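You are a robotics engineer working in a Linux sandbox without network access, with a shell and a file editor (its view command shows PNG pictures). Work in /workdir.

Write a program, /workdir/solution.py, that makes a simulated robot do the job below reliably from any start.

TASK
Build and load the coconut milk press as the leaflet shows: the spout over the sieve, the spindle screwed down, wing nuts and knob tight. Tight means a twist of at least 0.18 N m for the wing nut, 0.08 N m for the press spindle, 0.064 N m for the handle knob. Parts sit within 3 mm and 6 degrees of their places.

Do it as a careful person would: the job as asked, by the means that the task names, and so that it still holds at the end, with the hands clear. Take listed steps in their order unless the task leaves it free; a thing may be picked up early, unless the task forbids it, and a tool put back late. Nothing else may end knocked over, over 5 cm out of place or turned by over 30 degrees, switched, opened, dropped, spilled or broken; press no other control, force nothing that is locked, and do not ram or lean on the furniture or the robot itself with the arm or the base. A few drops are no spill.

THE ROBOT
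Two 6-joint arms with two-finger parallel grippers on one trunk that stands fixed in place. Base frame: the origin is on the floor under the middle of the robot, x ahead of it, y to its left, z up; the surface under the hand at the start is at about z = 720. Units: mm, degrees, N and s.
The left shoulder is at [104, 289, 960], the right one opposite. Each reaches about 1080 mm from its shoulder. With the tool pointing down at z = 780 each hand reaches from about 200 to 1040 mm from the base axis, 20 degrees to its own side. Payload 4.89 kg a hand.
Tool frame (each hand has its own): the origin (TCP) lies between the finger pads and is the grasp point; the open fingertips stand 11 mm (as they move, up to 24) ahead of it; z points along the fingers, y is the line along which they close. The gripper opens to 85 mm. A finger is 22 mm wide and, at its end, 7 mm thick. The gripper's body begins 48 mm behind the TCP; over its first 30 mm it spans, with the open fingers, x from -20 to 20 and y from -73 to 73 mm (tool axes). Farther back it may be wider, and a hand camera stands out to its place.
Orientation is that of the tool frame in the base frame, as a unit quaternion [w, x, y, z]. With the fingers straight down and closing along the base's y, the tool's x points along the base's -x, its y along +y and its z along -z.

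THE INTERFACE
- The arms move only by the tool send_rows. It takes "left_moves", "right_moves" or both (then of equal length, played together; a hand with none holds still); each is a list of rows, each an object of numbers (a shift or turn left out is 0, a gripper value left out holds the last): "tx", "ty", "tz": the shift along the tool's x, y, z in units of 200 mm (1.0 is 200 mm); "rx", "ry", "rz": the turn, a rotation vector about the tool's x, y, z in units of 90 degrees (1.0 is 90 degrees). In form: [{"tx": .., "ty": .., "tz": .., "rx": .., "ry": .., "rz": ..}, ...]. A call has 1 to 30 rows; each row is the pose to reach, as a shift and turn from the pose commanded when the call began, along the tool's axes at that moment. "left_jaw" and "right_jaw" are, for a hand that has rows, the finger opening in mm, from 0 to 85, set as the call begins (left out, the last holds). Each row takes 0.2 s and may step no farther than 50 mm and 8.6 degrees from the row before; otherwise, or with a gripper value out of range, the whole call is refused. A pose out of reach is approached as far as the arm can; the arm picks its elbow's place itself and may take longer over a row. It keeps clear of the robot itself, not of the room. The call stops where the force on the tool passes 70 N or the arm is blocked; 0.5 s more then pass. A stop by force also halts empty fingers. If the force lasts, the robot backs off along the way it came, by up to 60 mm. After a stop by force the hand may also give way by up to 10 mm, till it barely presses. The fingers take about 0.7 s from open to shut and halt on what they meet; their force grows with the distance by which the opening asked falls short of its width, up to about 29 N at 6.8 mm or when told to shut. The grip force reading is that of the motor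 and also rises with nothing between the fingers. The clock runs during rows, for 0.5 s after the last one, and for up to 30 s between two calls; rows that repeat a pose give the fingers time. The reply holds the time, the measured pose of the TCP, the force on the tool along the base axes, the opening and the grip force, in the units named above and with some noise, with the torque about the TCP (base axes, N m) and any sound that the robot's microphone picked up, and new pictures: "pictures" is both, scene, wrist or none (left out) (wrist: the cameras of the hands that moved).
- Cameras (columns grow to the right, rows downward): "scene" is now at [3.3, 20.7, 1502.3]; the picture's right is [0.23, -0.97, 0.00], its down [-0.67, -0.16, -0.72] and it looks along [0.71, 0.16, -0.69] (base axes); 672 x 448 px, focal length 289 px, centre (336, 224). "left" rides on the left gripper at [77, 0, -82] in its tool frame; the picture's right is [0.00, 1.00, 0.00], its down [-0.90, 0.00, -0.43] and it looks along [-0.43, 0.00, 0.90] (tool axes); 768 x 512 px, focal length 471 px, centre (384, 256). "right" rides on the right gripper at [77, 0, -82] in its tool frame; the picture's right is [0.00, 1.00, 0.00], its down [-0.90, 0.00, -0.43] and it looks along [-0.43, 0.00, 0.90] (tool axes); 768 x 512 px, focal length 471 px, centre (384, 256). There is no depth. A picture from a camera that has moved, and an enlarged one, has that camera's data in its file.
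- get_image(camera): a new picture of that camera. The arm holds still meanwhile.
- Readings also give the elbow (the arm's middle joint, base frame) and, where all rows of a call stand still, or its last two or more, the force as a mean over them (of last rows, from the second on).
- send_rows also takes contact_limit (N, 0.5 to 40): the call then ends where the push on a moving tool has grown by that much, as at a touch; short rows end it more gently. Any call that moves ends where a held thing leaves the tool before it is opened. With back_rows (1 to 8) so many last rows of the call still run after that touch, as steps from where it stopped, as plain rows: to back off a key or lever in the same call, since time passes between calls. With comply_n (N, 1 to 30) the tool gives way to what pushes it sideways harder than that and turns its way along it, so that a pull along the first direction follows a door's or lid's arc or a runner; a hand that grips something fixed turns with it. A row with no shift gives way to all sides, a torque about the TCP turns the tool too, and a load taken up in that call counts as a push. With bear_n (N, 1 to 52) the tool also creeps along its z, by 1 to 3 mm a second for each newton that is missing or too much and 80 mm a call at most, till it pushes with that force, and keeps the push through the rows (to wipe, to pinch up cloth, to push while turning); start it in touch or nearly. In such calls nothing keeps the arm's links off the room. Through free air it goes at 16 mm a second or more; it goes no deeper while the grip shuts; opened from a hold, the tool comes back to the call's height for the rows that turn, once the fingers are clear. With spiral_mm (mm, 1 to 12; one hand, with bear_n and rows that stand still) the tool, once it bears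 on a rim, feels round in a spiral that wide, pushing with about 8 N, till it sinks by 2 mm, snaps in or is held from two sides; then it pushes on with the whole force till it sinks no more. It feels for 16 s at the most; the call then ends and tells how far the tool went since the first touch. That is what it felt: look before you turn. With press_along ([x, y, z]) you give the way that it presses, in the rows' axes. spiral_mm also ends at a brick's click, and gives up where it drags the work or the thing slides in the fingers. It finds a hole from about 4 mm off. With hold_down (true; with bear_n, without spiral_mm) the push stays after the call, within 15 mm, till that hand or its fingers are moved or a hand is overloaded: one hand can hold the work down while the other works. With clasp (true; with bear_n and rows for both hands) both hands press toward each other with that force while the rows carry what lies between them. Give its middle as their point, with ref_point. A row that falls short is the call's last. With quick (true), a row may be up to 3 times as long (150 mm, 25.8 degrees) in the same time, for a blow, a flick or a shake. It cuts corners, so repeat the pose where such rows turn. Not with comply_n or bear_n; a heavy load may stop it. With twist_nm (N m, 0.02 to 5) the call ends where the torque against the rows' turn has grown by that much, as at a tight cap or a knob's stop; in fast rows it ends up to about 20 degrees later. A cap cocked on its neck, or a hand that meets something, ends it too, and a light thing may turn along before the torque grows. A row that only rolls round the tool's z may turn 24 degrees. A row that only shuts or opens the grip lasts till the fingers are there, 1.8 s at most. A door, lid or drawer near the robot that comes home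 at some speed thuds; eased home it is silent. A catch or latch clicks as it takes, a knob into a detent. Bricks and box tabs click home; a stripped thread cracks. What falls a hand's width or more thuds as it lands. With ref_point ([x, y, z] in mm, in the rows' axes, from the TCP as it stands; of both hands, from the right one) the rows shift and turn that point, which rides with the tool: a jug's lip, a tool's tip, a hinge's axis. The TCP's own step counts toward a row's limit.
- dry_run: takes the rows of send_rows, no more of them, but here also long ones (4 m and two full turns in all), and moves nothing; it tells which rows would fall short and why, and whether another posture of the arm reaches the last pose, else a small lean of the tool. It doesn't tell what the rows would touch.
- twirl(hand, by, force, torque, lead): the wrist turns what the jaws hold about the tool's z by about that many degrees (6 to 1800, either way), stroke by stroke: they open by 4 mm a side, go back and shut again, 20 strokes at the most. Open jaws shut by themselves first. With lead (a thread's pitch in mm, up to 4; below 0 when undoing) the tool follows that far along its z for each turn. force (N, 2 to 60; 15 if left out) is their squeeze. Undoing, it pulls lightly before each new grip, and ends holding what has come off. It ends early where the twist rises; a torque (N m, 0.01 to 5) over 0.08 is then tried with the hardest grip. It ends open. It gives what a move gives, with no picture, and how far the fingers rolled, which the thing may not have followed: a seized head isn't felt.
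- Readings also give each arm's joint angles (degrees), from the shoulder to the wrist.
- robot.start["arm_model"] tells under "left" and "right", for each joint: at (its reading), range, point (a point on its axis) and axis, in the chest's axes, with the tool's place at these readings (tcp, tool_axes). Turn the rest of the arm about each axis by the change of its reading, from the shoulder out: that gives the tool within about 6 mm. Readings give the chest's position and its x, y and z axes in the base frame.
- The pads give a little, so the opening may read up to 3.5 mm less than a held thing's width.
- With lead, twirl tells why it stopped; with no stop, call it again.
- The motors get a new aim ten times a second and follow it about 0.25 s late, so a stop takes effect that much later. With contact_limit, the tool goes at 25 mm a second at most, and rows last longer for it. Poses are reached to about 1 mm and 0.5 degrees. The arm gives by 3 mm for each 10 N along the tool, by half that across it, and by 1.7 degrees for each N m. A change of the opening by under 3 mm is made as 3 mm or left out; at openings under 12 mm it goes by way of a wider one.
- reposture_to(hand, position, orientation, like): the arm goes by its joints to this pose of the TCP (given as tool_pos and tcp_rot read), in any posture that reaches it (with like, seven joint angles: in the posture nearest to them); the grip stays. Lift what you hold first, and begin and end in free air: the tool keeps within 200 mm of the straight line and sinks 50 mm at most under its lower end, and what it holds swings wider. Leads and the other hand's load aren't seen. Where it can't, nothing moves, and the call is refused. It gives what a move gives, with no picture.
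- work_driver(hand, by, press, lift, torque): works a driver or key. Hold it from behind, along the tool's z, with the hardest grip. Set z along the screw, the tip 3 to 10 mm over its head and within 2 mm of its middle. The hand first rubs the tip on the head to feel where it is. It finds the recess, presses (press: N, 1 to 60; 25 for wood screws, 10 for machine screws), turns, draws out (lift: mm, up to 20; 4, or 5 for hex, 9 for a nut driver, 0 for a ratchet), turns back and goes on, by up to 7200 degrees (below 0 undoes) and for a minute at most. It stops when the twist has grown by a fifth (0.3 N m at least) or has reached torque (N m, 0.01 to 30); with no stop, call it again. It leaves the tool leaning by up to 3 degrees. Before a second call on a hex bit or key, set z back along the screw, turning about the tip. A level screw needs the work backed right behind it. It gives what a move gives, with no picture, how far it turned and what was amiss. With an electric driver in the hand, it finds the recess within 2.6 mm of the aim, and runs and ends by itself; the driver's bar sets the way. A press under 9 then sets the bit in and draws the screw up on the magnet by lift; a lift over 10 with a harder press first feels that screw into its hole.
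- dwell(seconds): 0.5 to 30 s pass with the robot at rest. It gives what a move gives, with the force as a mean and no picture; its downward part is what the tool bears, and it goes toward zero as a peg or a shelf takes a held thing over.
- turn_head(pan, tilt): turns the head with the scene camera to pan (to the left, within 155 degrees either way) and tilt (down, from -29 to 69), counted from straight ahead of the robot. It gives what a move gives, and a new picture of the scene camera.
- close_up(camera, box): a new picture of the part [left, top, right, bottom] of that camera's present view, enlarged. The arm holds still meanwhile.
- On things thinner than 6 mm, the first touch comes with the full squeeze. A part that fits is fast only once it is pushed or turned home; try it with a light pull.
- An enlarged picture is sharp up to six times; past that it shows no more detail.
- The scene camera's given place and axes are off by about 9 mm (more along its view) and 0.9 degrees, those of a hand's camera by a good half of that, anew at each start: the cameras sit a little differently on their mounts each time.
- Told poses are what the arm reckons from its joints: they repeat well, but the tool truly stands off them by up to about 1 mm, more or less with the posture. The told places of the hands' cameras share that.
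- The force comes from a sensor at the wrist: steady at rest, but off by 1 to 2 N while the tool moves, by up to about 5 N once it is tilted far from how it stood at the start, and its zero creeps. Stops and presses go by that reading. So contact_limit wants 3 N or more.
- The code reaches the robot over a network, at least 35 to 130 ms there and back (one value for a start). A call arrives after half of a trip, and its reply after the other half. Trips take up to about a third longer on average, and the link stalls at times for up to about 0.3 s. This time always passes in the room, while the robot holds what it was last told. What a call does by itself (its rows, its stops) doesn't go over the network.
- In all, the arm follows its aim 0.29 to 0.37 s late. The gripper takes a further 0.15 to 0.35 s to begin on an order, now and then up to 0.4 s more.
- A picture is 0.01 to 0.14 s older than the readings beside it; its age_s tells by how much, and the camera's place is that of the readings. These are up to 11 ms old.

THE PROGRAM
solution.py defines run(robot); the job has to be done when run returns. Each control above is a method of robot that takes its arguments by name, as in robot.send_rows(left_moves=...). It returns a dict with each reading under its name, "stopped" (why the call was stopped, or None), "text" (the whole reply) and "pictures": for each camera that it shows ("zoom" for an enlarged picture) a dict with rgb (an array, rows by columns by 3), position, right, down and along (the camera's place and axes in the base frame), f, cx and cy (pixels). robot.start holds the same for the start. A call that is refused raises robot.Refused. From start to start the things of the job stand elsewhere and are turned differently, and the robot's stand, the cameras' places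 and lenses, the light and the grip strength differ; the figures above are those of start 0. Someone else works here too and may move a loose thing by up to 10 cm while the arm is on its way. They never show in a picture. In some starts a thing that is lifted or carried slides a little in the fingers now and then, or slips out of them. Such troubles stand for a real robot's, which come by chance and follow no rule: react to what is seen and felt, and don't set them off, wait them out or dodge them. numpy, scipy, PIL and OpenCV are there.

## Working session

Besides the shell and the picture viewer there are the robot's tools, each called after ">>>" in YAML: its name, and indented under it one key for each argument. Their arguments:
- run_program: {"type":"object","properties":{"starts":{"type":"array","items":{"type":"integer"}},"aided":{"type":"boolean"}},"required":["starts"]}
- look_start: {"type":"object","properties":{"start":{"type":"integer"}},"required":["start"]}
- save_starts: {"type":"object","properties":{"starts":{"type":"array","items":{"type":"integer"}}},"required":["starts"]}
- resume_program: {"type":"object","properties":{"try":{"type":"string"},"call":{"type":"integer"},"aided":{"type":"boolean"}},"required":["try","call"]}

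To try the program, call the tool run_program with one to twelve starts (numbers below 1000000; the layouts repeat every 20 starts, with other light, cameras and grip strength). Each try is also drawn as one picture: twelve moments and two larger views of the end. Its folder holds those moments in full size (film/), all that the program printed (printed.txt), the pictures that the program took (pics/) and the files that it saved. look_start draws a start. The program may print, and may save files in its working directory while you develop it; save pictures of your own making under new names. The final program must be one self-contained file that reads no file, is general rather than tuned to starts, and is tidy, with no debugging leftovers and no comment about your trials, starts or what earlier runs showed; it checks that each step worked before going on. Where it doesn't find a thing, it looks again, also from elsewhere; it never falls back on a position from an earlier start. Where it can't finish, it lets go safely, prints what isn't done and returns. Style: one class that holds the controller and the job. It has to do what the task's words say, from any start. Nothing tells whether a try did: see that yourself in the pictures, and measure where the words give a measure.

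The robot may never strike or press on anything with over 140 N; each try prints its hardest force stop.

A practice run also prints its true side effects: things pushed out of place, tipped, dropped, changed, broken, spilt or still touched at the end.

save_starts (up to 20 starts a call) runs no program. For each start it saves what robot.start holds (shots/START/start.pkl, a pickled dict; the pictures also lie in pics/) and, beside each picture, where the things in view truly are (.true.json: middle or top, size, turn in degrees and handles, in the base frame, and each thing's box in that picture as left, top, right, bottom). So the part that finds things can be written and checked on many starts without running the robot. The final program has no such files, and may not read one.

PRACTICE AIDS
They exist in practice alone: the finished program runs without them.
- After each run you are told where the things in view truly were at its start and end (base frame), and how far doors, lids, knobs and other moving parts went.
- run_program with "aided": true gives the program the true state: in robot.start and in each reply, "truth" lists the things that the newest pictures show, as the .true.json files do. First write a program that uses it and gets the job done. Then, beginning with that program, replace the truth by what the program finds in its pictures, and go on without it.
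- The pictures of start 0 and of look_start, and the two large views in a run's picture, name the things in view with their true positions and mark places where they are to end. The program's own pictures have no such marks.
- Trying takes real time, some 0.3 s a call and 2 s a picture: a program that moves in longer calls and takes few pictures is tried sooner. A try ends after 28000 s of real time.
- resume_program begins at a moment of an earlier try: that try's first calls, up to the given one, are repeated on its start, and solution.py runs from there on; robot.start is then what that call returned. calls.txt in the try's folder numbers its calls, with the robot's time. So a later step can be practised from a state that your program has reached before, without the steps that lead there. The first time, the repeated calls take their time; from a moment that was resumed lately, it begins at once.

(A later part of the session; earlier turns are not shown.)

View /workdir/v/a.png

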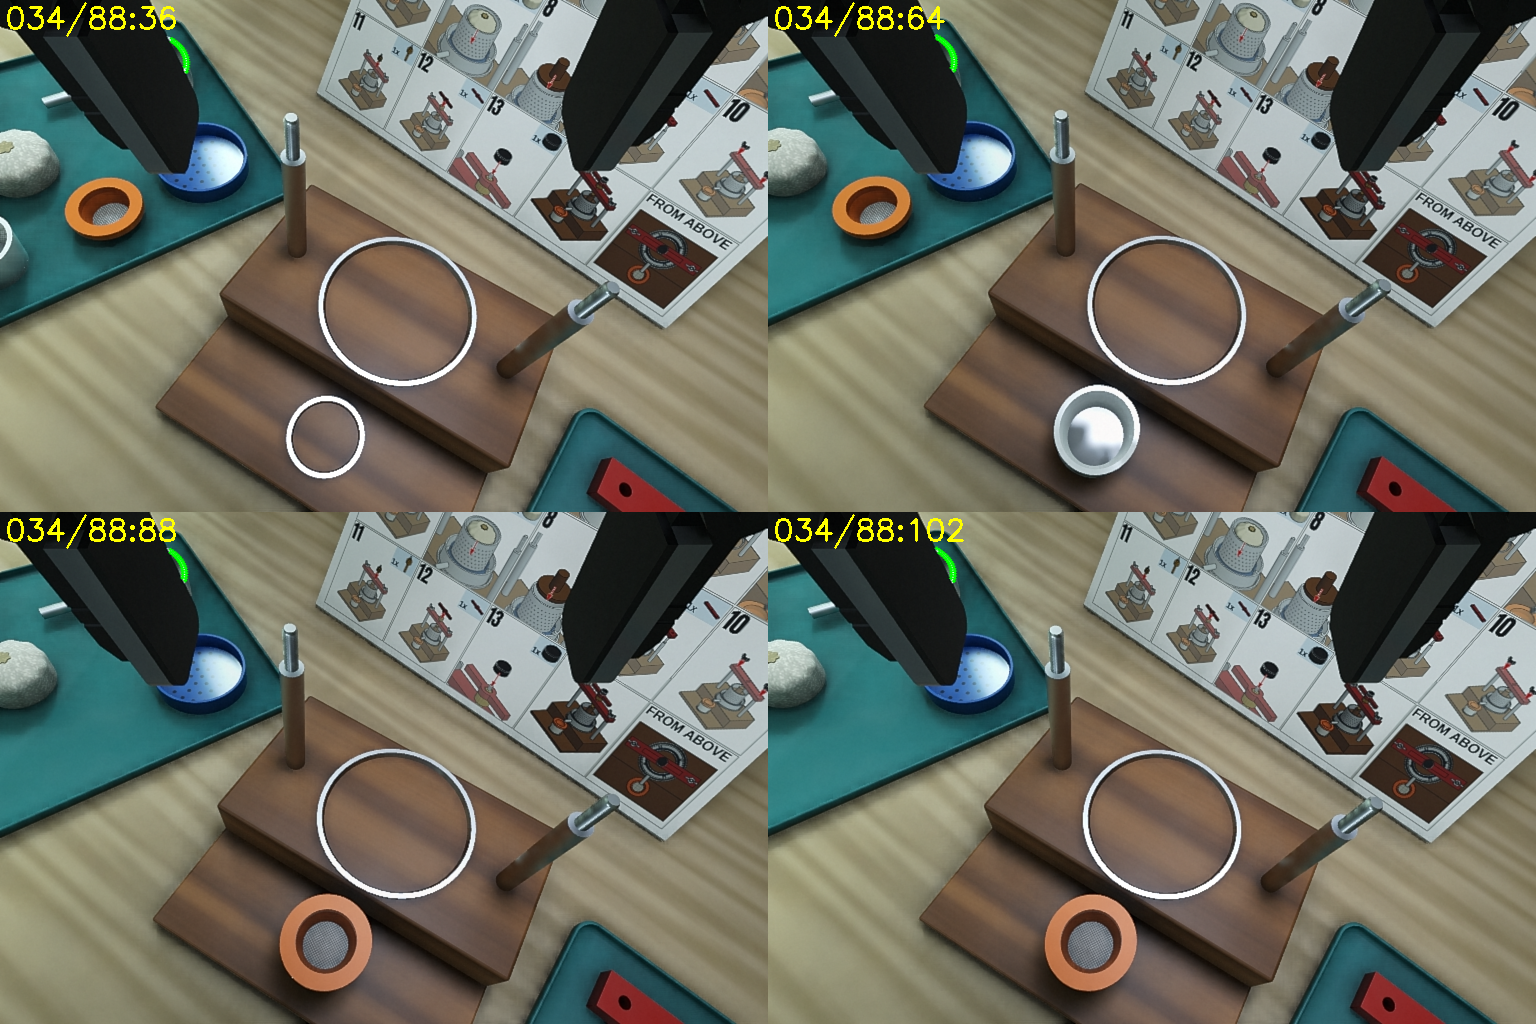

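```bash
cd /workdir; ls; wc -l dev/src/*.py; cat build.sh; cat dev/src/e.py
```

```text
__pycache__
build.sh
dev
last.sh
lg.sh
pics
runs
shots
solution.py
start0
tl.py
v
   83 dev/src/a.py
  253 dev/src/b.py
  221 dev/src/c.py
  134 dev/src/d.py
  623 dev/src/e.py
 1314 total
cd /workdir; cat dev/src/[a-e].py > solution.py; if [ "$1" != final ]; then cat dev/wrap.py >> solution.py; fi; python3 -m py_compile solution.py && wc -l solution.py
# ------------------------------------------------------------------------------------------- the robot

class PressBuilder:
    """Drives the arms and cameras, keeps track of the things on the table, and does the job.
    A setback that calls for a new attempt is raised as a RuntimeError."""

    def __init__(self, robot):
        self.robot, self.readings = robot, robot.start
        self.arms = {name: describe_arm(name, robot.start) for name in SIDES}
        for arm in self.arms.values():
            arm.aim = self.tool(arm)
            arm.eye = inv(arm.aim) @ arm.camera.told
        self.stand = None
        self.holder = None
        self.trays = {}
        self.loose = []     # things that lie about, with poses in the base frame
        self.built = {}     # things on the stand by their step's name, with poses in the stand's frame
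        self.refuted = []   # things that seemed to lie somewhere, but did not at a closer look
        self.astray = None  # a loose thing that has missed its seat on the stand

    # ---- readings and moves

    def reading(self, arm, name):
        return np.array(self.readings[f'{arm.name}_{name}'])

    def tool(self, arm):
        turn = Rotation.from_quat(np.roll(self.reading(arm, 'tcp_rot'), -1)).as_rotvec(degrees=True)
        return frame(self.reading(arm, 'tool_pos'), turn)

    def send(self, arm, poses, jaw=None, **options):
        """Takes the tool through the poses, one a row, and tells whether it got to the last."""
        arm.parked = False
        for first in range(0, len(poses), 30):
            some, rows, before = poses[first:first + 30], [], np.zeros(3)
            for pose in some:
                change = inv(arm.aim) @ pose
                turn = turn_of(change)
                before = turn - 360 * unit(turn) if norm(turn - before) > 180 else turn
                values = np.r_[change[:3, 3] / 200, before / 90].round(7).tolist()
                rows.append(dict(zip(('tx', 'ty', 'tz', 'rx', 'ry', 'rz'), values)))
            jaws = {f'{arm.name}_jaw': float(jaw)} if jaw is not None and first == 0 else {}
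            self.readings = self.robot.send_rows(**{f'{arm.name}_moves': rows}, **jaws, **options)
            stopped = self.readings['stopped']
            arm.aim = self.tool(arm) if stopped else some[-1]
            if arm.held:
                self.watch_grip(arm)
            if stopped:
                return False
        return True

    def watch_grip(self, arm):
        before, arm.held.width = arm.held.width, self.reading(arm, 'gripper_width')
        if arm.held.width < arm.held.way.squeeze + 1.2:
            arm.held = None
            raise RuntimeError('it slipped out of the fingers')
        if abs(arm.held.width - before) > 3:
            raise RuntimeError('it has shifted in the fingers')

    def move(self, arm, *goals, step=45, jaw=None):
        """Goes through free air from goal to goal in straight lines."""
        poses = [self.tool(arm)]
        for goal in goals:
            poses += path(arm, poses[-1], goal, step) + [goal]
        arm.aim = poses[0]
        if not self.send(arm, poses[1:], jaw):
            raise RuntimeError(f'the {arm.name} arm was stopped: {self.readings["stopped"]}')

    def travel(self, arm, goal, jaw=None):
        """Goes to the goal, no higher than it takes to pass over everything."""
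        if not self.other(arm).parked and goal is not arm.home:
            self.park(self.other(arm))
        start, solids, body = self.tool(arm), self.obstacles(), self.body(arm, jaw)
        rises = [(pose[2, 3], needed_rise(carry(pose, body), solids, 12, 12))
                 for pose in [start] + path(arm, start, goal, 15)]
        height = max((z + rise for z, rise in rises if rise), default=0.0)
        corners = [raised(end, height - end[2, 3]) for end in (start, goal) if end[2, 3] < height]
        self.move(arm, *corners, goal, jaw=jaw)

    def other(self, arm):
        return next(one for one in self.arms.values() if one is not arm)

    def park(self, arm):
        self.travel(arm, arm.home, 85)
        arm.parked = True

    def view(self, arm, target, distance, roll, aside=0.0, jaw=None):
        """Brings the hand's camera to look at the target, from no lower than the hand has room."""
        goal = viewpoint(arm, target, distance, roll, aside)
        self.travel(arm, raised(goal, needed_rise(carry(goal, self.body(arm, jaw)), self.obstacles(), 12, 12)), jaw)

    def body(self, arm, jaw):
        """Points all over the hand and what it holds, in the tool's frame."""
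        points = hand_points(max(self.reading(arm, 'gripper_width'), jaw or 0))
        return np.vstack([points, carry(arm.held.pose, arm.held.part.hull)]) if arm.held else points

    def lower(self, arm, goal, gently):
        """Goes down to the goal, slowly over the last stretch, and takes up the play of the joints there.
        Stops at a touch."""
        for _ in range(3):
            arm.aim = self.tool(arm)
            slow = min(gently, arm.aim[2, 3] - goal[2, 3])
            poses = path(arm, arm.aim, goal, 5)
            if slow > 1.5:
                poses = path(arm, arm.aim, raised(goal, slow), 5) + path(arm, raised(goal, slow), goal, 1.2)
            if not self.send(arm, poses + [goal], contact_limit=4) or apart(self.tool(arm), goal) < 0.6:
                return

    def ease_down(self, arm, goal, depth):
        """Lowers the tool slowly to the goal and up to depth beyond. After a touch it goes on from where
        it has given way to, as long as that gains ground. Gives the height that is left."""
        before = self.tool(arm)[2, 3] - goal[2, 3]
        self.lower(arm, raised(goal, -depth), np.inf)
        left = self.tool(arm)[2, 3] - goal[2, 3]
        while 1.5 < left < before - 0.5:
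            self.lower(arm, raised(self.tool(arm), -left - depth), np.inf)
            left, before = self.tool(arm)[2, 3] - goal[2, 3], left
        return left

    def lift(self, arm, height):
        """Goes straight up; where something is caught, the hand stops and opens."""
        arm.aim = self.tool(arm)
        if not self.send(arm, path(arm, arm.aim, raised(arm.aim, height), 5), contact_limit=9):
            if arm.held:
                self.let_go(arm)
            raise RuntimeError('the hand caught on something')

    def set_jaws(self, arm, opening):
        self.send(arm, [arm.aim], opening)
        return float(self.reading(arm, 'gripper_width'))

    def let_go(self, arm):
        held, arm.held = arm.held, None
        self.set_jaws(arm, held.way.open)

    # ---- what stands where

    def press_solids(self, without=None):
        return np.vstack([STAND.solids] + [solids_at(thing.part.solids, thing.pose)
                                           for thing in self.built.values() if thing is not without])

    def back_of_work(self):
        """The far end of the stand and the trays, behind which the leaflet leans."""
        outlines = [carry(self.stand, lattice((-115, 115), (-140, 60), [0]))]
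        outlines += [carry(tray, TRAY.edges[:, :3]) for tray in self.trays.values()]
        return np.vstack(outlines)[:, 0].max()

    def obstacles(self, without=None):
        solids = [solids_at(solid(0, 0, 2000, 2000), level(z=TABLE - 5))]
        solids += [solids_at(TRAY.solids, tray) for tray in self.trays.values()]
        solids += [solids_at(thing.part.solids, thing.pose) for thing in self.loose if thing is not without]
        if self.holder is not None:
            solids.append(solids_at(HOLDER, self.holder))
        if self.stand is not None:
            solids.append(solids_at(self.press_solids(without), self.stand))
            solids.append(solids_at(solid(0, 270, 100, 220), level(self.back_of_work() + 145, self.stand[1, 3], TABLE)))
        return np.vstack(solids)

    def floor_at(self, pose):
        """The height of the surface under a pose."""
        heights = [TABLE]
        heights += [TABLE + TRAY_FLOOR for tray in self.trays.values()
                    if outside(pose[:3, 3], solids_at(TRAY.solids, tray)) < 0]
        if self.stand is not None:
            boards = solids_at(STAND.solids[:2], self.stand)
            heights += list(boards[outside(pose[:3, 3], boards) < 0, 8])
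        return max(heights)

    def seat_of(self, step):
        """Where a step's part has to be let go: in the part that takes it, as near its place as that
        allows, or at the start of its thread."""
        place, screw = step.place.copy(), step.part.thread
        if step.base:
            base = self.built[step.base].pose
            off = apart(base, place)
            place[:2, 3] += (base - place)[:2, 3] * max(1 - step.part.play / (off + 1e-9), 0.5 if step.part.play else 1)
            if step.part is HANDLE:
                place = place @ level(yaw=wrap(yaw_of(base), SPINDLE.period))
        return raised(self.stand @ place, screw.turns * screw.pitch if screw else 0.0)

    # ---- looking

    def look(self, arm, part=None, pose=None):
        """A picture of the hand's camera; enlarged to a part at its pose, if one is given. The camera's
        place is taken from the tool's reading, so that what is seen and what is reached agree."""
        if part is None:
            shot = self.robot.get_image(camera=arm.name)['pictures'][arm.name]
        else:
            pixels = project(arm.camera, carry(pose, part.hull), self.tool(arm) @ arm.eye @ arm.mount)
            rows, columns = arm.camera.free.shape
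            half = np.clip(max(np.ptp(pixels.real) * rows / columns, np.ptp(pixels.imag)) / 2 + 35, rows / 9, rows / 2)
            half = np.array([half * columns / rows, half])
            middle = [(axis.min() + axis.max()) / 2 for axis in (pixels.real, pixels.imag)]
            middle = np.clip(middle, half, (columns, rows) - half)
            box = np.r_[middle - half, middle + half].round(1).clip(0).tolist()
            shot = self.robot.close_up(camera=arm.name, box=box)['pictures']['zoom']
        tool = camera_of(shot).told @ inv(arm.eye)
        tool[:3, 3] = self.reading(arm, 'tool_pos')
        picture = develop({**shot, 'position': carry(tool, arm.eye[:3, 3])}, arm.mount)
        picture.tool = tool
        for side in BOTH:
            finger = finger_points(float(self.reading(arm, 'gripper_width')), side)
            blank_out(picture, carry(picture.tool, finger[finger[:, 2] > -15]))
            blank_out(picture, carry(picture.tool, finger[abs(finger[:, 2] + 30) < 20]))
        if arm.held and part is None:
            blank_out(picture, carry(picture.tool @ arm.held.pose, arm.held.part.hull * 1.1))
        return picture

    def find_trays(self):
        """Finds the two teal trays roughly with the scene camera."""
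        xs, ys = np.arange(350, 1150, 10), np.arange(-750, 750, 10)
        spots = lattice(xs, ys, [TABLE])
        for pan, tilt in ((0, 45), (15, 38), (-15, 52)):
            self.readings = self.robot.turn_head(pan=pan, tilt=tilt)
            picture = develop(self.readings['pictures']['scene'])
            colours, inside = sample(picture.rgb, project(picture, spots))
            teal = (has_tint(colours, TEAL) & inside).reshape(len(xs), len(ys))
            share = cv2.blur(teal.astype(np.float32), (29, 29), borderType=cv2.BORDER_CONSTANT).ravel()
            first = share.argmax()
            second = (share * (abs(spots[:, 1] - spots[first, 1]) > 400)).argmax()
            if share[second] > 0.2:
                right, left = sorted((first, second), key=lambda index: spots[index, 1])
                self.trays = {'left': level(*spots[left]), 'right': level(*spots[right])}
                return
        raise RuntimeError('the trays are not to be seen')

    def find_stand(self, arm):
        """Looks for the stand between the trays, with whatever is built on it."""
        middle = level(*np.mean([tray[:3, 3] for tray in self.trays.values()], axis=0))
        for shift, roll in ((30, 0), (30, 120), (130, -60), (-70, 60)):
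            self.view(arm, middle @ level(shift, 0, 60), 420, roll)
            picture = self.look(arm)
            for thing in detect(picture, STAND, middle, 220, lambda pose: TABLE, arm.doubt):
                self.stand = thing.pose
                if self.follow_stand(picture, (12, 12, arm.doubt)):
                    return
        raise RuntimeError('the stand is not to be seen')

    def follow_stand(self, picture, shift=(6, 6, 0), without=None):
        """Renews the stand's pose from a picture, and tells whether it is there."""
        edges = np.vstack([STAND.edges] + [edges_at(thing.part.edges, thing.pose)
                                           for thing in self.built.values() if thing is not without])
        edges = in_sight(edges, self.press_solids(), (inv(self.stand) @ picture.pose)[:3, 3])
        edges = edges[trace(picture, edges_at(edges, self.stand))[2]]
        if len(edges) < 40:
            return False
        level_stand = level(*self.stand[:2, 3], TABLE, yaw_of(self.stand))
        rough = home_in(picture, edges, level_stand, shift, (0, 0, 2))
        fits = [fit(picture, edges, guess, (1, 1, 0.3, 0, 0, 0.2)) for guess in (level_stand, rough)]
        pose, support = fits[int(fits[1][1] > fits[0][1] + 0.08)]
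        if support > 0.35:
            self.stand = pose
        return support > 0.35

    def calibrate_camera(self, arm):
        """Finds how the hand's camera sits on its mount, from pictures of the empty stand."""
        for rolls in ((-100, -100, -10, 80, 80), (120, 120, 30, -60, -60)):
            pictures, poses = [], []
            for roll, distance, aside in zip(rolls, (380, 380, 290, 380, 380), (-0.38, 0.38, 0, 0.38, -0.38)):
                self.view(arm, self.stand @ level(0, -20, 90), distance, roll, aside)
                pictures.append(self.look(arm))
                rough = home_in(pictures[-1], STAND.edges, self.stand, (24, 24, 21), (0, 0, 3))
                poses.append(fit(pictures[-1], STAND.edges, rough, (5, 5, 5, 1, 1, 2))[0])
            pose, mount, support = calibrate(pictures, STAND.edges, poses)
            if support > 0.55:
                self.stand, arm.mount, arm.doubt = pose, mount, 0.0
                return
            self.find_stand(arm)
        raise RuntimeError(f'the {arm.name} camera does not agree with the arm')

    def survey(self, arm, middle, roll=0):
        """Looks at the table round a spot, renews the places of the tray and of this hand's parts, and gives
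        those that show. Of two things that seem to be in one place, the surer one counts."""
        self.view(arm, middle, 410, roll, jaw=85)
< truncated lines 294-351 >
...      held.pose = inv(picture.tool) @ pose

    # ---- handling

    def pick_up(self, thing, way, places):
        """Takes a loose thing so that it can go to one of the places. Gives the arm and the index of
        that place, or None where no grip is free."""
        part = thing.part
        own = self.arms[part.hand]
        for _ in range(3):
            for arm in (own, self.other(own)):
                plan = plan_carry(arm, part, way, thing.pose, places, self.obstacles(thing))
                if plan:
                    break
            else:
                return None
            hold, index = plan
            self.travel(arm, raised(thing.pose @ hold, part.height - way.tips + 35), way.open)
            picture = self.look(arm, part, thing.pose)
            seen, support = measure(picture, part, thing.pose, (8, 8, 4), (0, 0, 20 if part is PAN else part.period / 2))
            if support < part.support:
                self.forget(thing)
                self.refuted.append(thing)
                raise RuntimeError('it is not where it was seen')
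            change, thing.pose = inv(thing.pose) @ seen, seen
            if norm(change[:3, 3]) < 4 and norm(turn_of(change)) < 6:
                break
        goal = thing.pose @ hold
        self.move(arm, raised(goal, part.height - way.tips + 6))
        self.lower(arm, goal, 3)
        self.forget(thing)
        tool = self.tool(arm)
        if tool[2, 3] > goal[2, 3] + 2.5:
            raise RuntimeError('the fingers met something on the way down')
        width = self.set_jaws(arm, way.squeeze)
        if abs(width - way.width) > 2.5:
            self.set_jaws(arm, way.open)
            raise RuntimeError('the fingers did not close on it')
        arm.held = Record(part=part, way=way, width=width, pose=inv(tool) @ thing.pose, source=thing.pose)
        self.lift(arm, 28)
        return arm, index

    def forget(self, thing):
        self.loose = [other for other in self.loose if other is not thing]

    def free_spots(self, part, near, without=None):
        """Poses on the part's tray where it and the fingers have room, the nearest first."""
        if part is SPINDLE:
            return [self.holder]
        tray, solids = self.trays[part.hand], self.obstacles(without)
        spots = carry(tray, lattice(ticks(110, 10), ticks(120, 10), [TRAY_FLOOR]))
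        poses = [level(*spot, yaw_of(near)) for spot in sorted(spots, key=lambda spot: norm(spot - near[:3, 3]))]
        room = np.vstack([part.hull[::2], [(0, 0, 0)], carry(holding(part.grip, 0), part.grip.points)])
        return list(itertools.islice((pose for pose in poses if not needed_rise(carry(pose, room), solids, 8, 0)), 8))

    def set_down(self, arm, spot):
        """Puts the held part down at a free spot."""
        held = arm.held
        self.travel(arm, raised(spot @ inv(held.pose), 30))
        self.measure_held(arm)
        self.move(arm, raised(spot @ inv(held.pose), 28))
        self.lower(arm, raised(spot @ inv(held.pose), -2), 8)
        self.let_go(arm)
        self.loose.append(Record(part=held.part, pose=spot))
        self.lift(arm, held.part.height - held.way.tips + 15)

    def fetch(self, step):
        """Takes a step's part, after shifting it where it lies too close to something. Gives the arm
        and the turn of the part on its seat."""
        part = step.part
        thing, self.astray = self.astray or self.find(part), None
        spacing = SPINDLE.period if part is HANDLE else 15 if part.thread else part.period or 15
        turns = [level(yaw=yaw) for yaw in range(0, 360, spacing)]
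        places = [self.seat_of(step) @ turn for turn in turns]
        taken = self.pick_up(thing, part.grip, places)
        if not taken and part.high_grip:
            spots = self.free_spots(part, thing.pose, thing)
            shifted = self.pick_up(thing, part.high_grip, spots)
            if shifted:
                self.set_down(shifted[0], spots[shifted[1]])
                taken = self.pick_up(self.loose[-1], part.grip, places)
        if not taken:
            self.refuted.append(thing)
            raise RuntimeError('no hand can get at it')
        return taken[0], turns[taken[1]]

    def hover(self, arm, step, turn):
        self.travel(arm, raised(self.seat_of(step) @ turn @ inv(arm.held.pose), step.part.entry + 25))
        self.measure_held(arm)

    def put_in(self, arm, step, turn):
        """Brings the held part onto its seat and lets go. Where it meets a rim, it tries again all round."""
        held, part = arm.held, step.part
        for spread in (0.9, 1.6):
            self.hover(arm, step, turn)
            if not self.follow_stand(self.look(arm)):
                self.find_stand(arm)
                self.hover(arm, step, turn)
            goal = self.seat_of(step) @ turn @ inv(held.pose)
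            fall = needed_rise(carry(goal, held.way.points), self.obstacles(), 2.5, 1.5)
            if fall > part.fall + 2 or posture(arm, goal)[1] < 2 or abs(posture(arm, goal)[0]) > ROLL_LIMIT + 6:
                raise RuntimeError('it lies badly in the fingers')
            goal, left = raised(goal, fall), max(part.entry - fall, 0)
            self.move(arm, raised(goal, left + 7))
            for shift in [(0, 0)] + [(spread * sine(90 - angle), spread * sine(angle)) for angle in range(0, 360, 60)]:
                self.lower(arm, level(*shift, left + 2.5) @ goal, 0)
                left = self.ease_down(arm, level(*shift) @ goal, 0 if fall else 2)
                if left < 2 or part is BEAM and left < part.entry - 8:
                    self.let_go(arm)
                    self.built[step.name] = Record(part=part, pose=inv(self.stand) @ self.seat_of(step) @ turn, turned=0.0)
                    self.lift(arm, max(part.height - held.way.tips, 10) + 35)
                    return
            self.lift(arm, part.entry + 5)
        raise RuntimeError('it does not go into its place')

    def nudge(self, arm, step, pose):
        """Presses lightly on a part that the fingers can't get round, and drags it onto its seat."""
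        part, seat = step.part, self.seat_of(step)
        start = level(*pose[:2, 3], seat[2, 3])
        plan = plan_carry(arm, part, part.push, start, [start], self.obstacles(self.built[step.name]))
        if plan is None:
            raise RuntimeError('no hand can get at it')
        self.travel(arm, raised(start @ plan[0], part.entry + 15), 0)
        self.lower(arm, raised(start @ plan[0], -3), 18)
        arm.aim, way = self.tool(arm), (seat - start)[:3, 3]
        way += 0.7 * way / max(norm(way), 0.7)
        self.send(arm, [level(*(share * way - UP)) @ arm.aim for share in (0, 0, 0.25, 0.5, 0.75, 1, 1)])
        self.lift(arm, part.entry + 15)

    def twist(self, arm, axis):
        """The torque about the vertical through a pose that acts on the hand."""
        lever = (self.tool(arm)[:3, 3] - axis[:3, 3]) / 1000
        return (self.reading(arm, 'wrist_torque') + np.cross(lever, self.reading(arm, 'contact_force')))[2]

    def plan_screwing(self, step, arms):
        thing = self.built[step.name]
        place = self.stand @ level(*thing.pose[:2, 3], step.place[2, 3])
        plan = plan_turning(arms, step.part, place, self.obstacles(thing))
        if plan is None:
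            raise RuntimeError('no hand can turn it')
        return plan

    def swing(self, plan, start, end, feed, rate, **options):
        """Turns the tool about a thread's axis from heading to heading while it sinks by feed, and tells
        whether it got there."""
        count = int(abs(end - start) / (rate if plan.upright else min(rate, 8))) + 1
        shares = np.linspace(0, 1, count + 1)[1:]
        heights = (1 - shares) * feed if feed > 0 else -shares * feed
        poses = [stance(plan, start + share * (end - start), height) for share, height in zip(shares, heights)]
        return self.send(plan.arm, poses, **options)

    def screw_down(self, arm, step):
        """Runs a part down its thread, stroke by stroke, and tightens it by the twist that is felt."""
        thing, part, screw, way = self.built[step.name], step.part, step.part.thread, step.part.grip
        plan, heading, snug, tight = self.plan_screwing(step, [arm]), None, False, False
        most = max(thing.turned, 360 * screw.turns) + 720
        while not tight:
            if thing.turned > most:
                raise RuntimeError('it does not get tight')
            start = plan.first - (plan.first - yaw_of(self.stand @ thing.pose)) % 180 if part is NUT else plan.first
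            end = max(plan.last, start - 45) if snug else plan.last
            feed = 0.0 if snug else screw.pitch * (start - end) / 360 + 0.3
            if heading is None:
                self.travel(arm, stance(plan, start, feed + 42), screw.open)
                self.lower(arm, stance(plan, start, feed), 3)
                if self.tool(arm)[2, 3] > stance(plan, start, feed)[2, 3] + 2:
                    raise RuntimeError('the fingers met something on the way down')
                self.send(arm, [stance(plan, start, feed)])
            else:
                self.swing(plan, heading, start, -feed, 23.5)
            idle_twist, idle_force = self.twist(arm, plan.axis), self.reading(arm, 'contact_force')
            try:
                if abs(self.set_jaws(arm, way.squeeze) - way.width) > 3:
                    raise RuntimeError('the fingers did not close on it')
                pull = (self.reading(arm, 'contact_force') - idle_force)[:2]
                if norm(pull) > 1.5:
                    plan.axis = level(*(GIVE * pull).clip(-1.5, 1.5)) @ plan.axis
                    self.send(arm, [stance(plan, start, feed)])
                if snug:
                    for heading in np.arange(start - 2.5, end - 1, -2.5):
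                        self.send(arm, [stance(plan, heading, 0)] * 2)
                        tight = self.twist(arm, plan.axis) - idle_twist > screw.twist
                        if tight:
                            break
                    snug = False
                else:
                    near_end = thing.turned + start - end > 360 * screw.turns - 90
                    snug = not self.swing(plan, start, end, feed, 6 if near_end else 23.5, twist_nm=screw.snug)
                    heading = start - (start + 10 - yaw_of(self.tool(arm))) % 360 + 10 if snug else end
                thing.turned += start - heading
                thing.pose = thing.pose @ level(yaw=heading - start)
                thing.pose[2, 3] = step.place[2, 3] + screw.pitch * max(screw.turns - thing.turned / 360, 0)
            finally:
                self.set_jaws(arm, screw.open)
            if snug:
                self.send(arm, [stance(plan, heading, 0)])
        self.lift(arm, 42)
        if thing.turned < 360 * (screw.turns - 1):
            raise RuntimeError(f'it binds after {thing.turned / 360:.1f} turns')

    # ---- the job

    def check(self, arm, step, slack, rolls):
        """Makes sure that a part sits on its seat, from where the hand is (None) or with these rolls of
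        the hand. Otherwise the part is dragged there, or counts as loose again."""
        thing, part, seen = self.built[step.name], step.part, None
        for roll in rolls:
            if roll is not None:
                self.view(arm, raised(self.stand @ thing.pose, part.height), 180, roll, jaw=85)
            pose = self.inspect(arm, thing)
            if pose is None:
                continue
            seen, seat = pose, self.seat_of(step)
            off = max(apart(seen, seat) * 2.8 / (slack if part.play else 2.8), abs(seen[2, 3] - (self.stand @ thing.pose)[2, 3]))
            askew = max(tilt_of(seen), abs(wrap(yaw_of(seen) - yaw_of(seat))) if part is PAN else 0)
            if off < 2.8 and askew < 4.5:
                seen = inv(self.stand) @ seen
                thing.pose = level(*seen[:2, 3], thing.pose[2, 3], yaw_of(seen))
                return
        if part.thread and 1 < thing.turned / 360 < part.thread.turns + 2:
            return
        if seen is not None and part.push and apart(seen, seat) < 8:
            self.nudge(arm, step, seen)
        else:
            del self.built[step.name]
            if seen is not None:
                self.astray = Record(part=part, pose=seen)
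                self.loose.append(self.astray)
        raise RuntimeError('it does not sit right')

    def do(self, step, slack):
        """One attempt at a step, from the state that it is in."""
        arm, rolls = self.arms[step.part.hand], (0, -70, 70)
        if step.name not in self.built:
            arm, turn = self.fetch(step)
            self.put_in(arm, step, turn)
            rolls = (None, -70, 70)
        self.check(arm, step, slack, rolls)
        if step.part.thread:
            turner = self.plan_screwing(step, [arm, self.other(arm)]).arm
            if turner is not arm:
                self.check(turner, step, slack, (0, -70, 70))
            self.screw_down(turner, step)
            self.check(turner, step, slack, (None,))

    def clear_hands(self):
        """Puts down what the hands hold and takes them up from the work."""
        for arm in self.arms.values():
            if arm.held:
                spots = [arm.held.source]
                if self.floor_at(arm.held.source) > TABLE + TRAY_FLOOR:
                    spots = self.free_spots(arm.held.part, arm.held.source) + spots
                self.set_down(arm, spots[0])
            if not arm.parked and self.tool(arm)[2, 3] < TABLE + 260:
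                self.lift(arm, 40)

    def park_both(self):
        for arm in self.arms.values():
            self.park(arm)

    def prepare(self):
        self.park_both()
        self.find_trays()
        self.find_stand(self.arms['right'])
        for name in ('right', 'left'):
            self.calibrate_camera(self.arms[name])
            self.survey(self.arms[name], self.trays[name])

    def persist(self, name, attempt):
        """Repeats an attempt, which is given the slack that it may leave (mm), and tells whether it worked."""
        for count, slack in enumerate((1.8, 2.3, 2.8, 2.8, 2.8, 2.8)):
            try:
                if count:
                    self.clear_hands()
                attempt(slack)
                return True
            except (RuntimeError, self.robot.Refused) as setback:
                print(f'{name}: {setback}')
        return False

    def run(self):
        to_do = list(STEPS)
        if self.persist('first look', lambda _: self.prepare()):
            while to_do and self.persist(to_do[0].name, lambda slack: self.do(to_do[0], slack)):
                to_do.pop(0)
        if to_do:
            self.persist('letting go', lambda _: self.clear_hands())
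        self.persist('hands clear', lambda _: self.park_both())
        print('Not done: ' + ', '.join(step.name for step in to_do) if to_do else 'The press is built and loaded.')


def run(robot):
    PressBuilder(robot).run()
```

```bash
cd /workdir; sed -n 288,356p dev/src/e.py; cat dev/src/a.py
```

```text
        for spindle in kind(found, SPINDLE):
            self.holder = spindle.pose
        return found

    @staticmethod
    def measure_tray(picture, tray):
        fits = [fit(picture, TRAY.edges, guess, (3, 3, 0, 0, 0, 1))
                for guess in (tray, home_in(picture, TRAY.edges, tray, (80, 80, 0), (0, 0, 90)))]
        pose, support = best_of(fits)
        return pose if support > 0.4 else tray

    def find(self, part):
        """A loose part of this kind. Looks on its tray first, then all over the table."""
        arm = self.arms[part.hand]
        tray, side = self.trays[arm.name], SIDES[arm.name]
        front = level(-200) @ self.stand
        for middle, roll in ((tray, 0), (tray, 140), (self.stand, -60 * side), (self.stand, 120 * side), (front, 0),
                             (level(0, 200 * side) @ tray, 0), (self.trays[self.other(arm).name], 0)):
            for thing in kind(self.survey(arm, middle, roll), part):
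                return thing
        self.refuted = []
        raise RuntimeError('it is not to be seen')

    def inspect(self, arm, thing):
        """The pose of a part on the stand, as seen from where the hand is; None if it doesn't show."""
        part = thing.part
        if not self.follow_stand(self.look(arm), without=thing):
            self.find_stand(arm)
            return None
        expected = self.stand @ thing.pose
        picture = self.look(arm, part, expected)
        edges = in_sight(part.edges, solids_at(self.press_solids(thing), inv(thing.pose)),
                         (inv(expected) @ picture.pose)[:3, 3])
        turn = part.period / 2 if part.thread else min(part.period, 8)
        pose, support = measure(picture, Record(**{**vars(part), 'edges': edges}), expected, (8, 8, 8), (0, 0, turn))
        return pose if support > 0.3 else None

    def measure_held(self, arm):
        """Renews the pose of the held part in the fingers, where it may have slid."""
        held = arm.held
        picture = self.look(arm, held.part, self.tool(arm) @ held.pose)
        pose, support = measure(picture, held.part, picture.tool @ held.pose, (12, 0, 12), (0, 16, 0), picture.tool)
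        if support > 0.3:
            held.pose = inv(picture.tool) @ pose

    # ---- handling

    def pick_up(self, thing, way, places):
        """Takes a loose thing so that it can go to one of the places. Gives the arm and the index of
        that place, or None where no grip is free."""
        part = thing.part
        own = self.arms[part.hand]
        for _ in range(3):
            for arm in (own, self.other(own)):
                plan = plan_carry(arm, part, way, thing.pose, places, self.obstacles(thing))
                if plan:
                    break
            else:
                return None
            hold, index = plan
            self.travel(arm, raised(thing.pose @ hold, part.height - way.tips + 35), way.open)
            picture = self.look(arm, part, thing.pose)
            seen, support = measure(picture, part, thing.pose, (8, 8, 4), (0, 0, 20 if part is PAN else part.period / 2))
            if support < part.support:
                self.forget(thing)
                self.refuted.append(thing)
                raise RuntimeError('it is not where it was seen')
            change, thing.pose = inv(thing.pose) @ seen, seen
            if norm(change[:3, 3]) < 4 and norm(turn_of(change)) < 6:
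"""Builds and loads the coconut milk press.

Every part is found by fitting a model of its edges to pictures of the hand cameras, measured again in
the fingers, set down under a force limit and checked in a further picture. Threads are turned until
the wrist feels the twist asked for. Units: mm, degrees, N; poses are 4 x 4 matrices in the base frame,
and a point of a picture is the complex number column + row * 1j.
"""
import itertools
from types import SimpleNamespace as Record

import cv2
import numpy as np
from numpy.linalg import inv, norm
from scipy.optimize import least_squares
from scipy.spatial import cKDTree
from scipy.spatial.transform import Rotation

TABLE = 720.0
TRAY_FLOOR = 4.0
UP = np.array([0.0, 0.0, 1.0])
BOTH = (-1, 1)
SIDES = {'left': 1, 'right': -1}


# ---------------------------------------------------------------------------------------------- poses

def unit(vector):
    return vector / norm(vector)


def wrap(angle, period=360.0):
    return (angle + period / 2) % period - period / 2


def sine(angle):
    return np.sin(np.radians(angle))


def frame(position=(0, 0, 0), turn=(0, 0, 0)):
    """The pose with this position and rotation vector."""
    pose = np.eye(4)
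    pose[:3, :3] = Rotation.from_rotvec(turn, degrees=True).as_matrix()
    pose[:3, 3] = position
    return pose


def level(x=0.0, y=0.0, z=0.0, yaw=0.0):
    return frame((x, y, z), (0, 0, yaw))


def raised(pose, height):
    return level(z=height) @ pose


def turn_of(pose):
    return Rotation.from_matrix(pose[:3, :3]).as_rotvec(degrees=True)


def yaw_of(pose):
    return np.degrees(np.arctan2(-pose[0, 1], pose[1, 1]))


def tilt_of(pose):
    return np.degrees(np.arccos(np.clip(pose[2, 2], -1, 1)))


def apart(one, other):
    """The level distance between two poses."""
    return norm(one[:2, 3] - other[:2, 3])


def carry(pose, points):
    return points @ pose[:3, :3].T + pose[:3, 3]


def lattice(*axes):
    return np.array(np.meshgrid(*axes, indexing='ij'), float).reshape(len(axes), -1).T


def ticks(half_range, step):
    return np.arange(-(half_range // step), half_range // step + 1) * step
```

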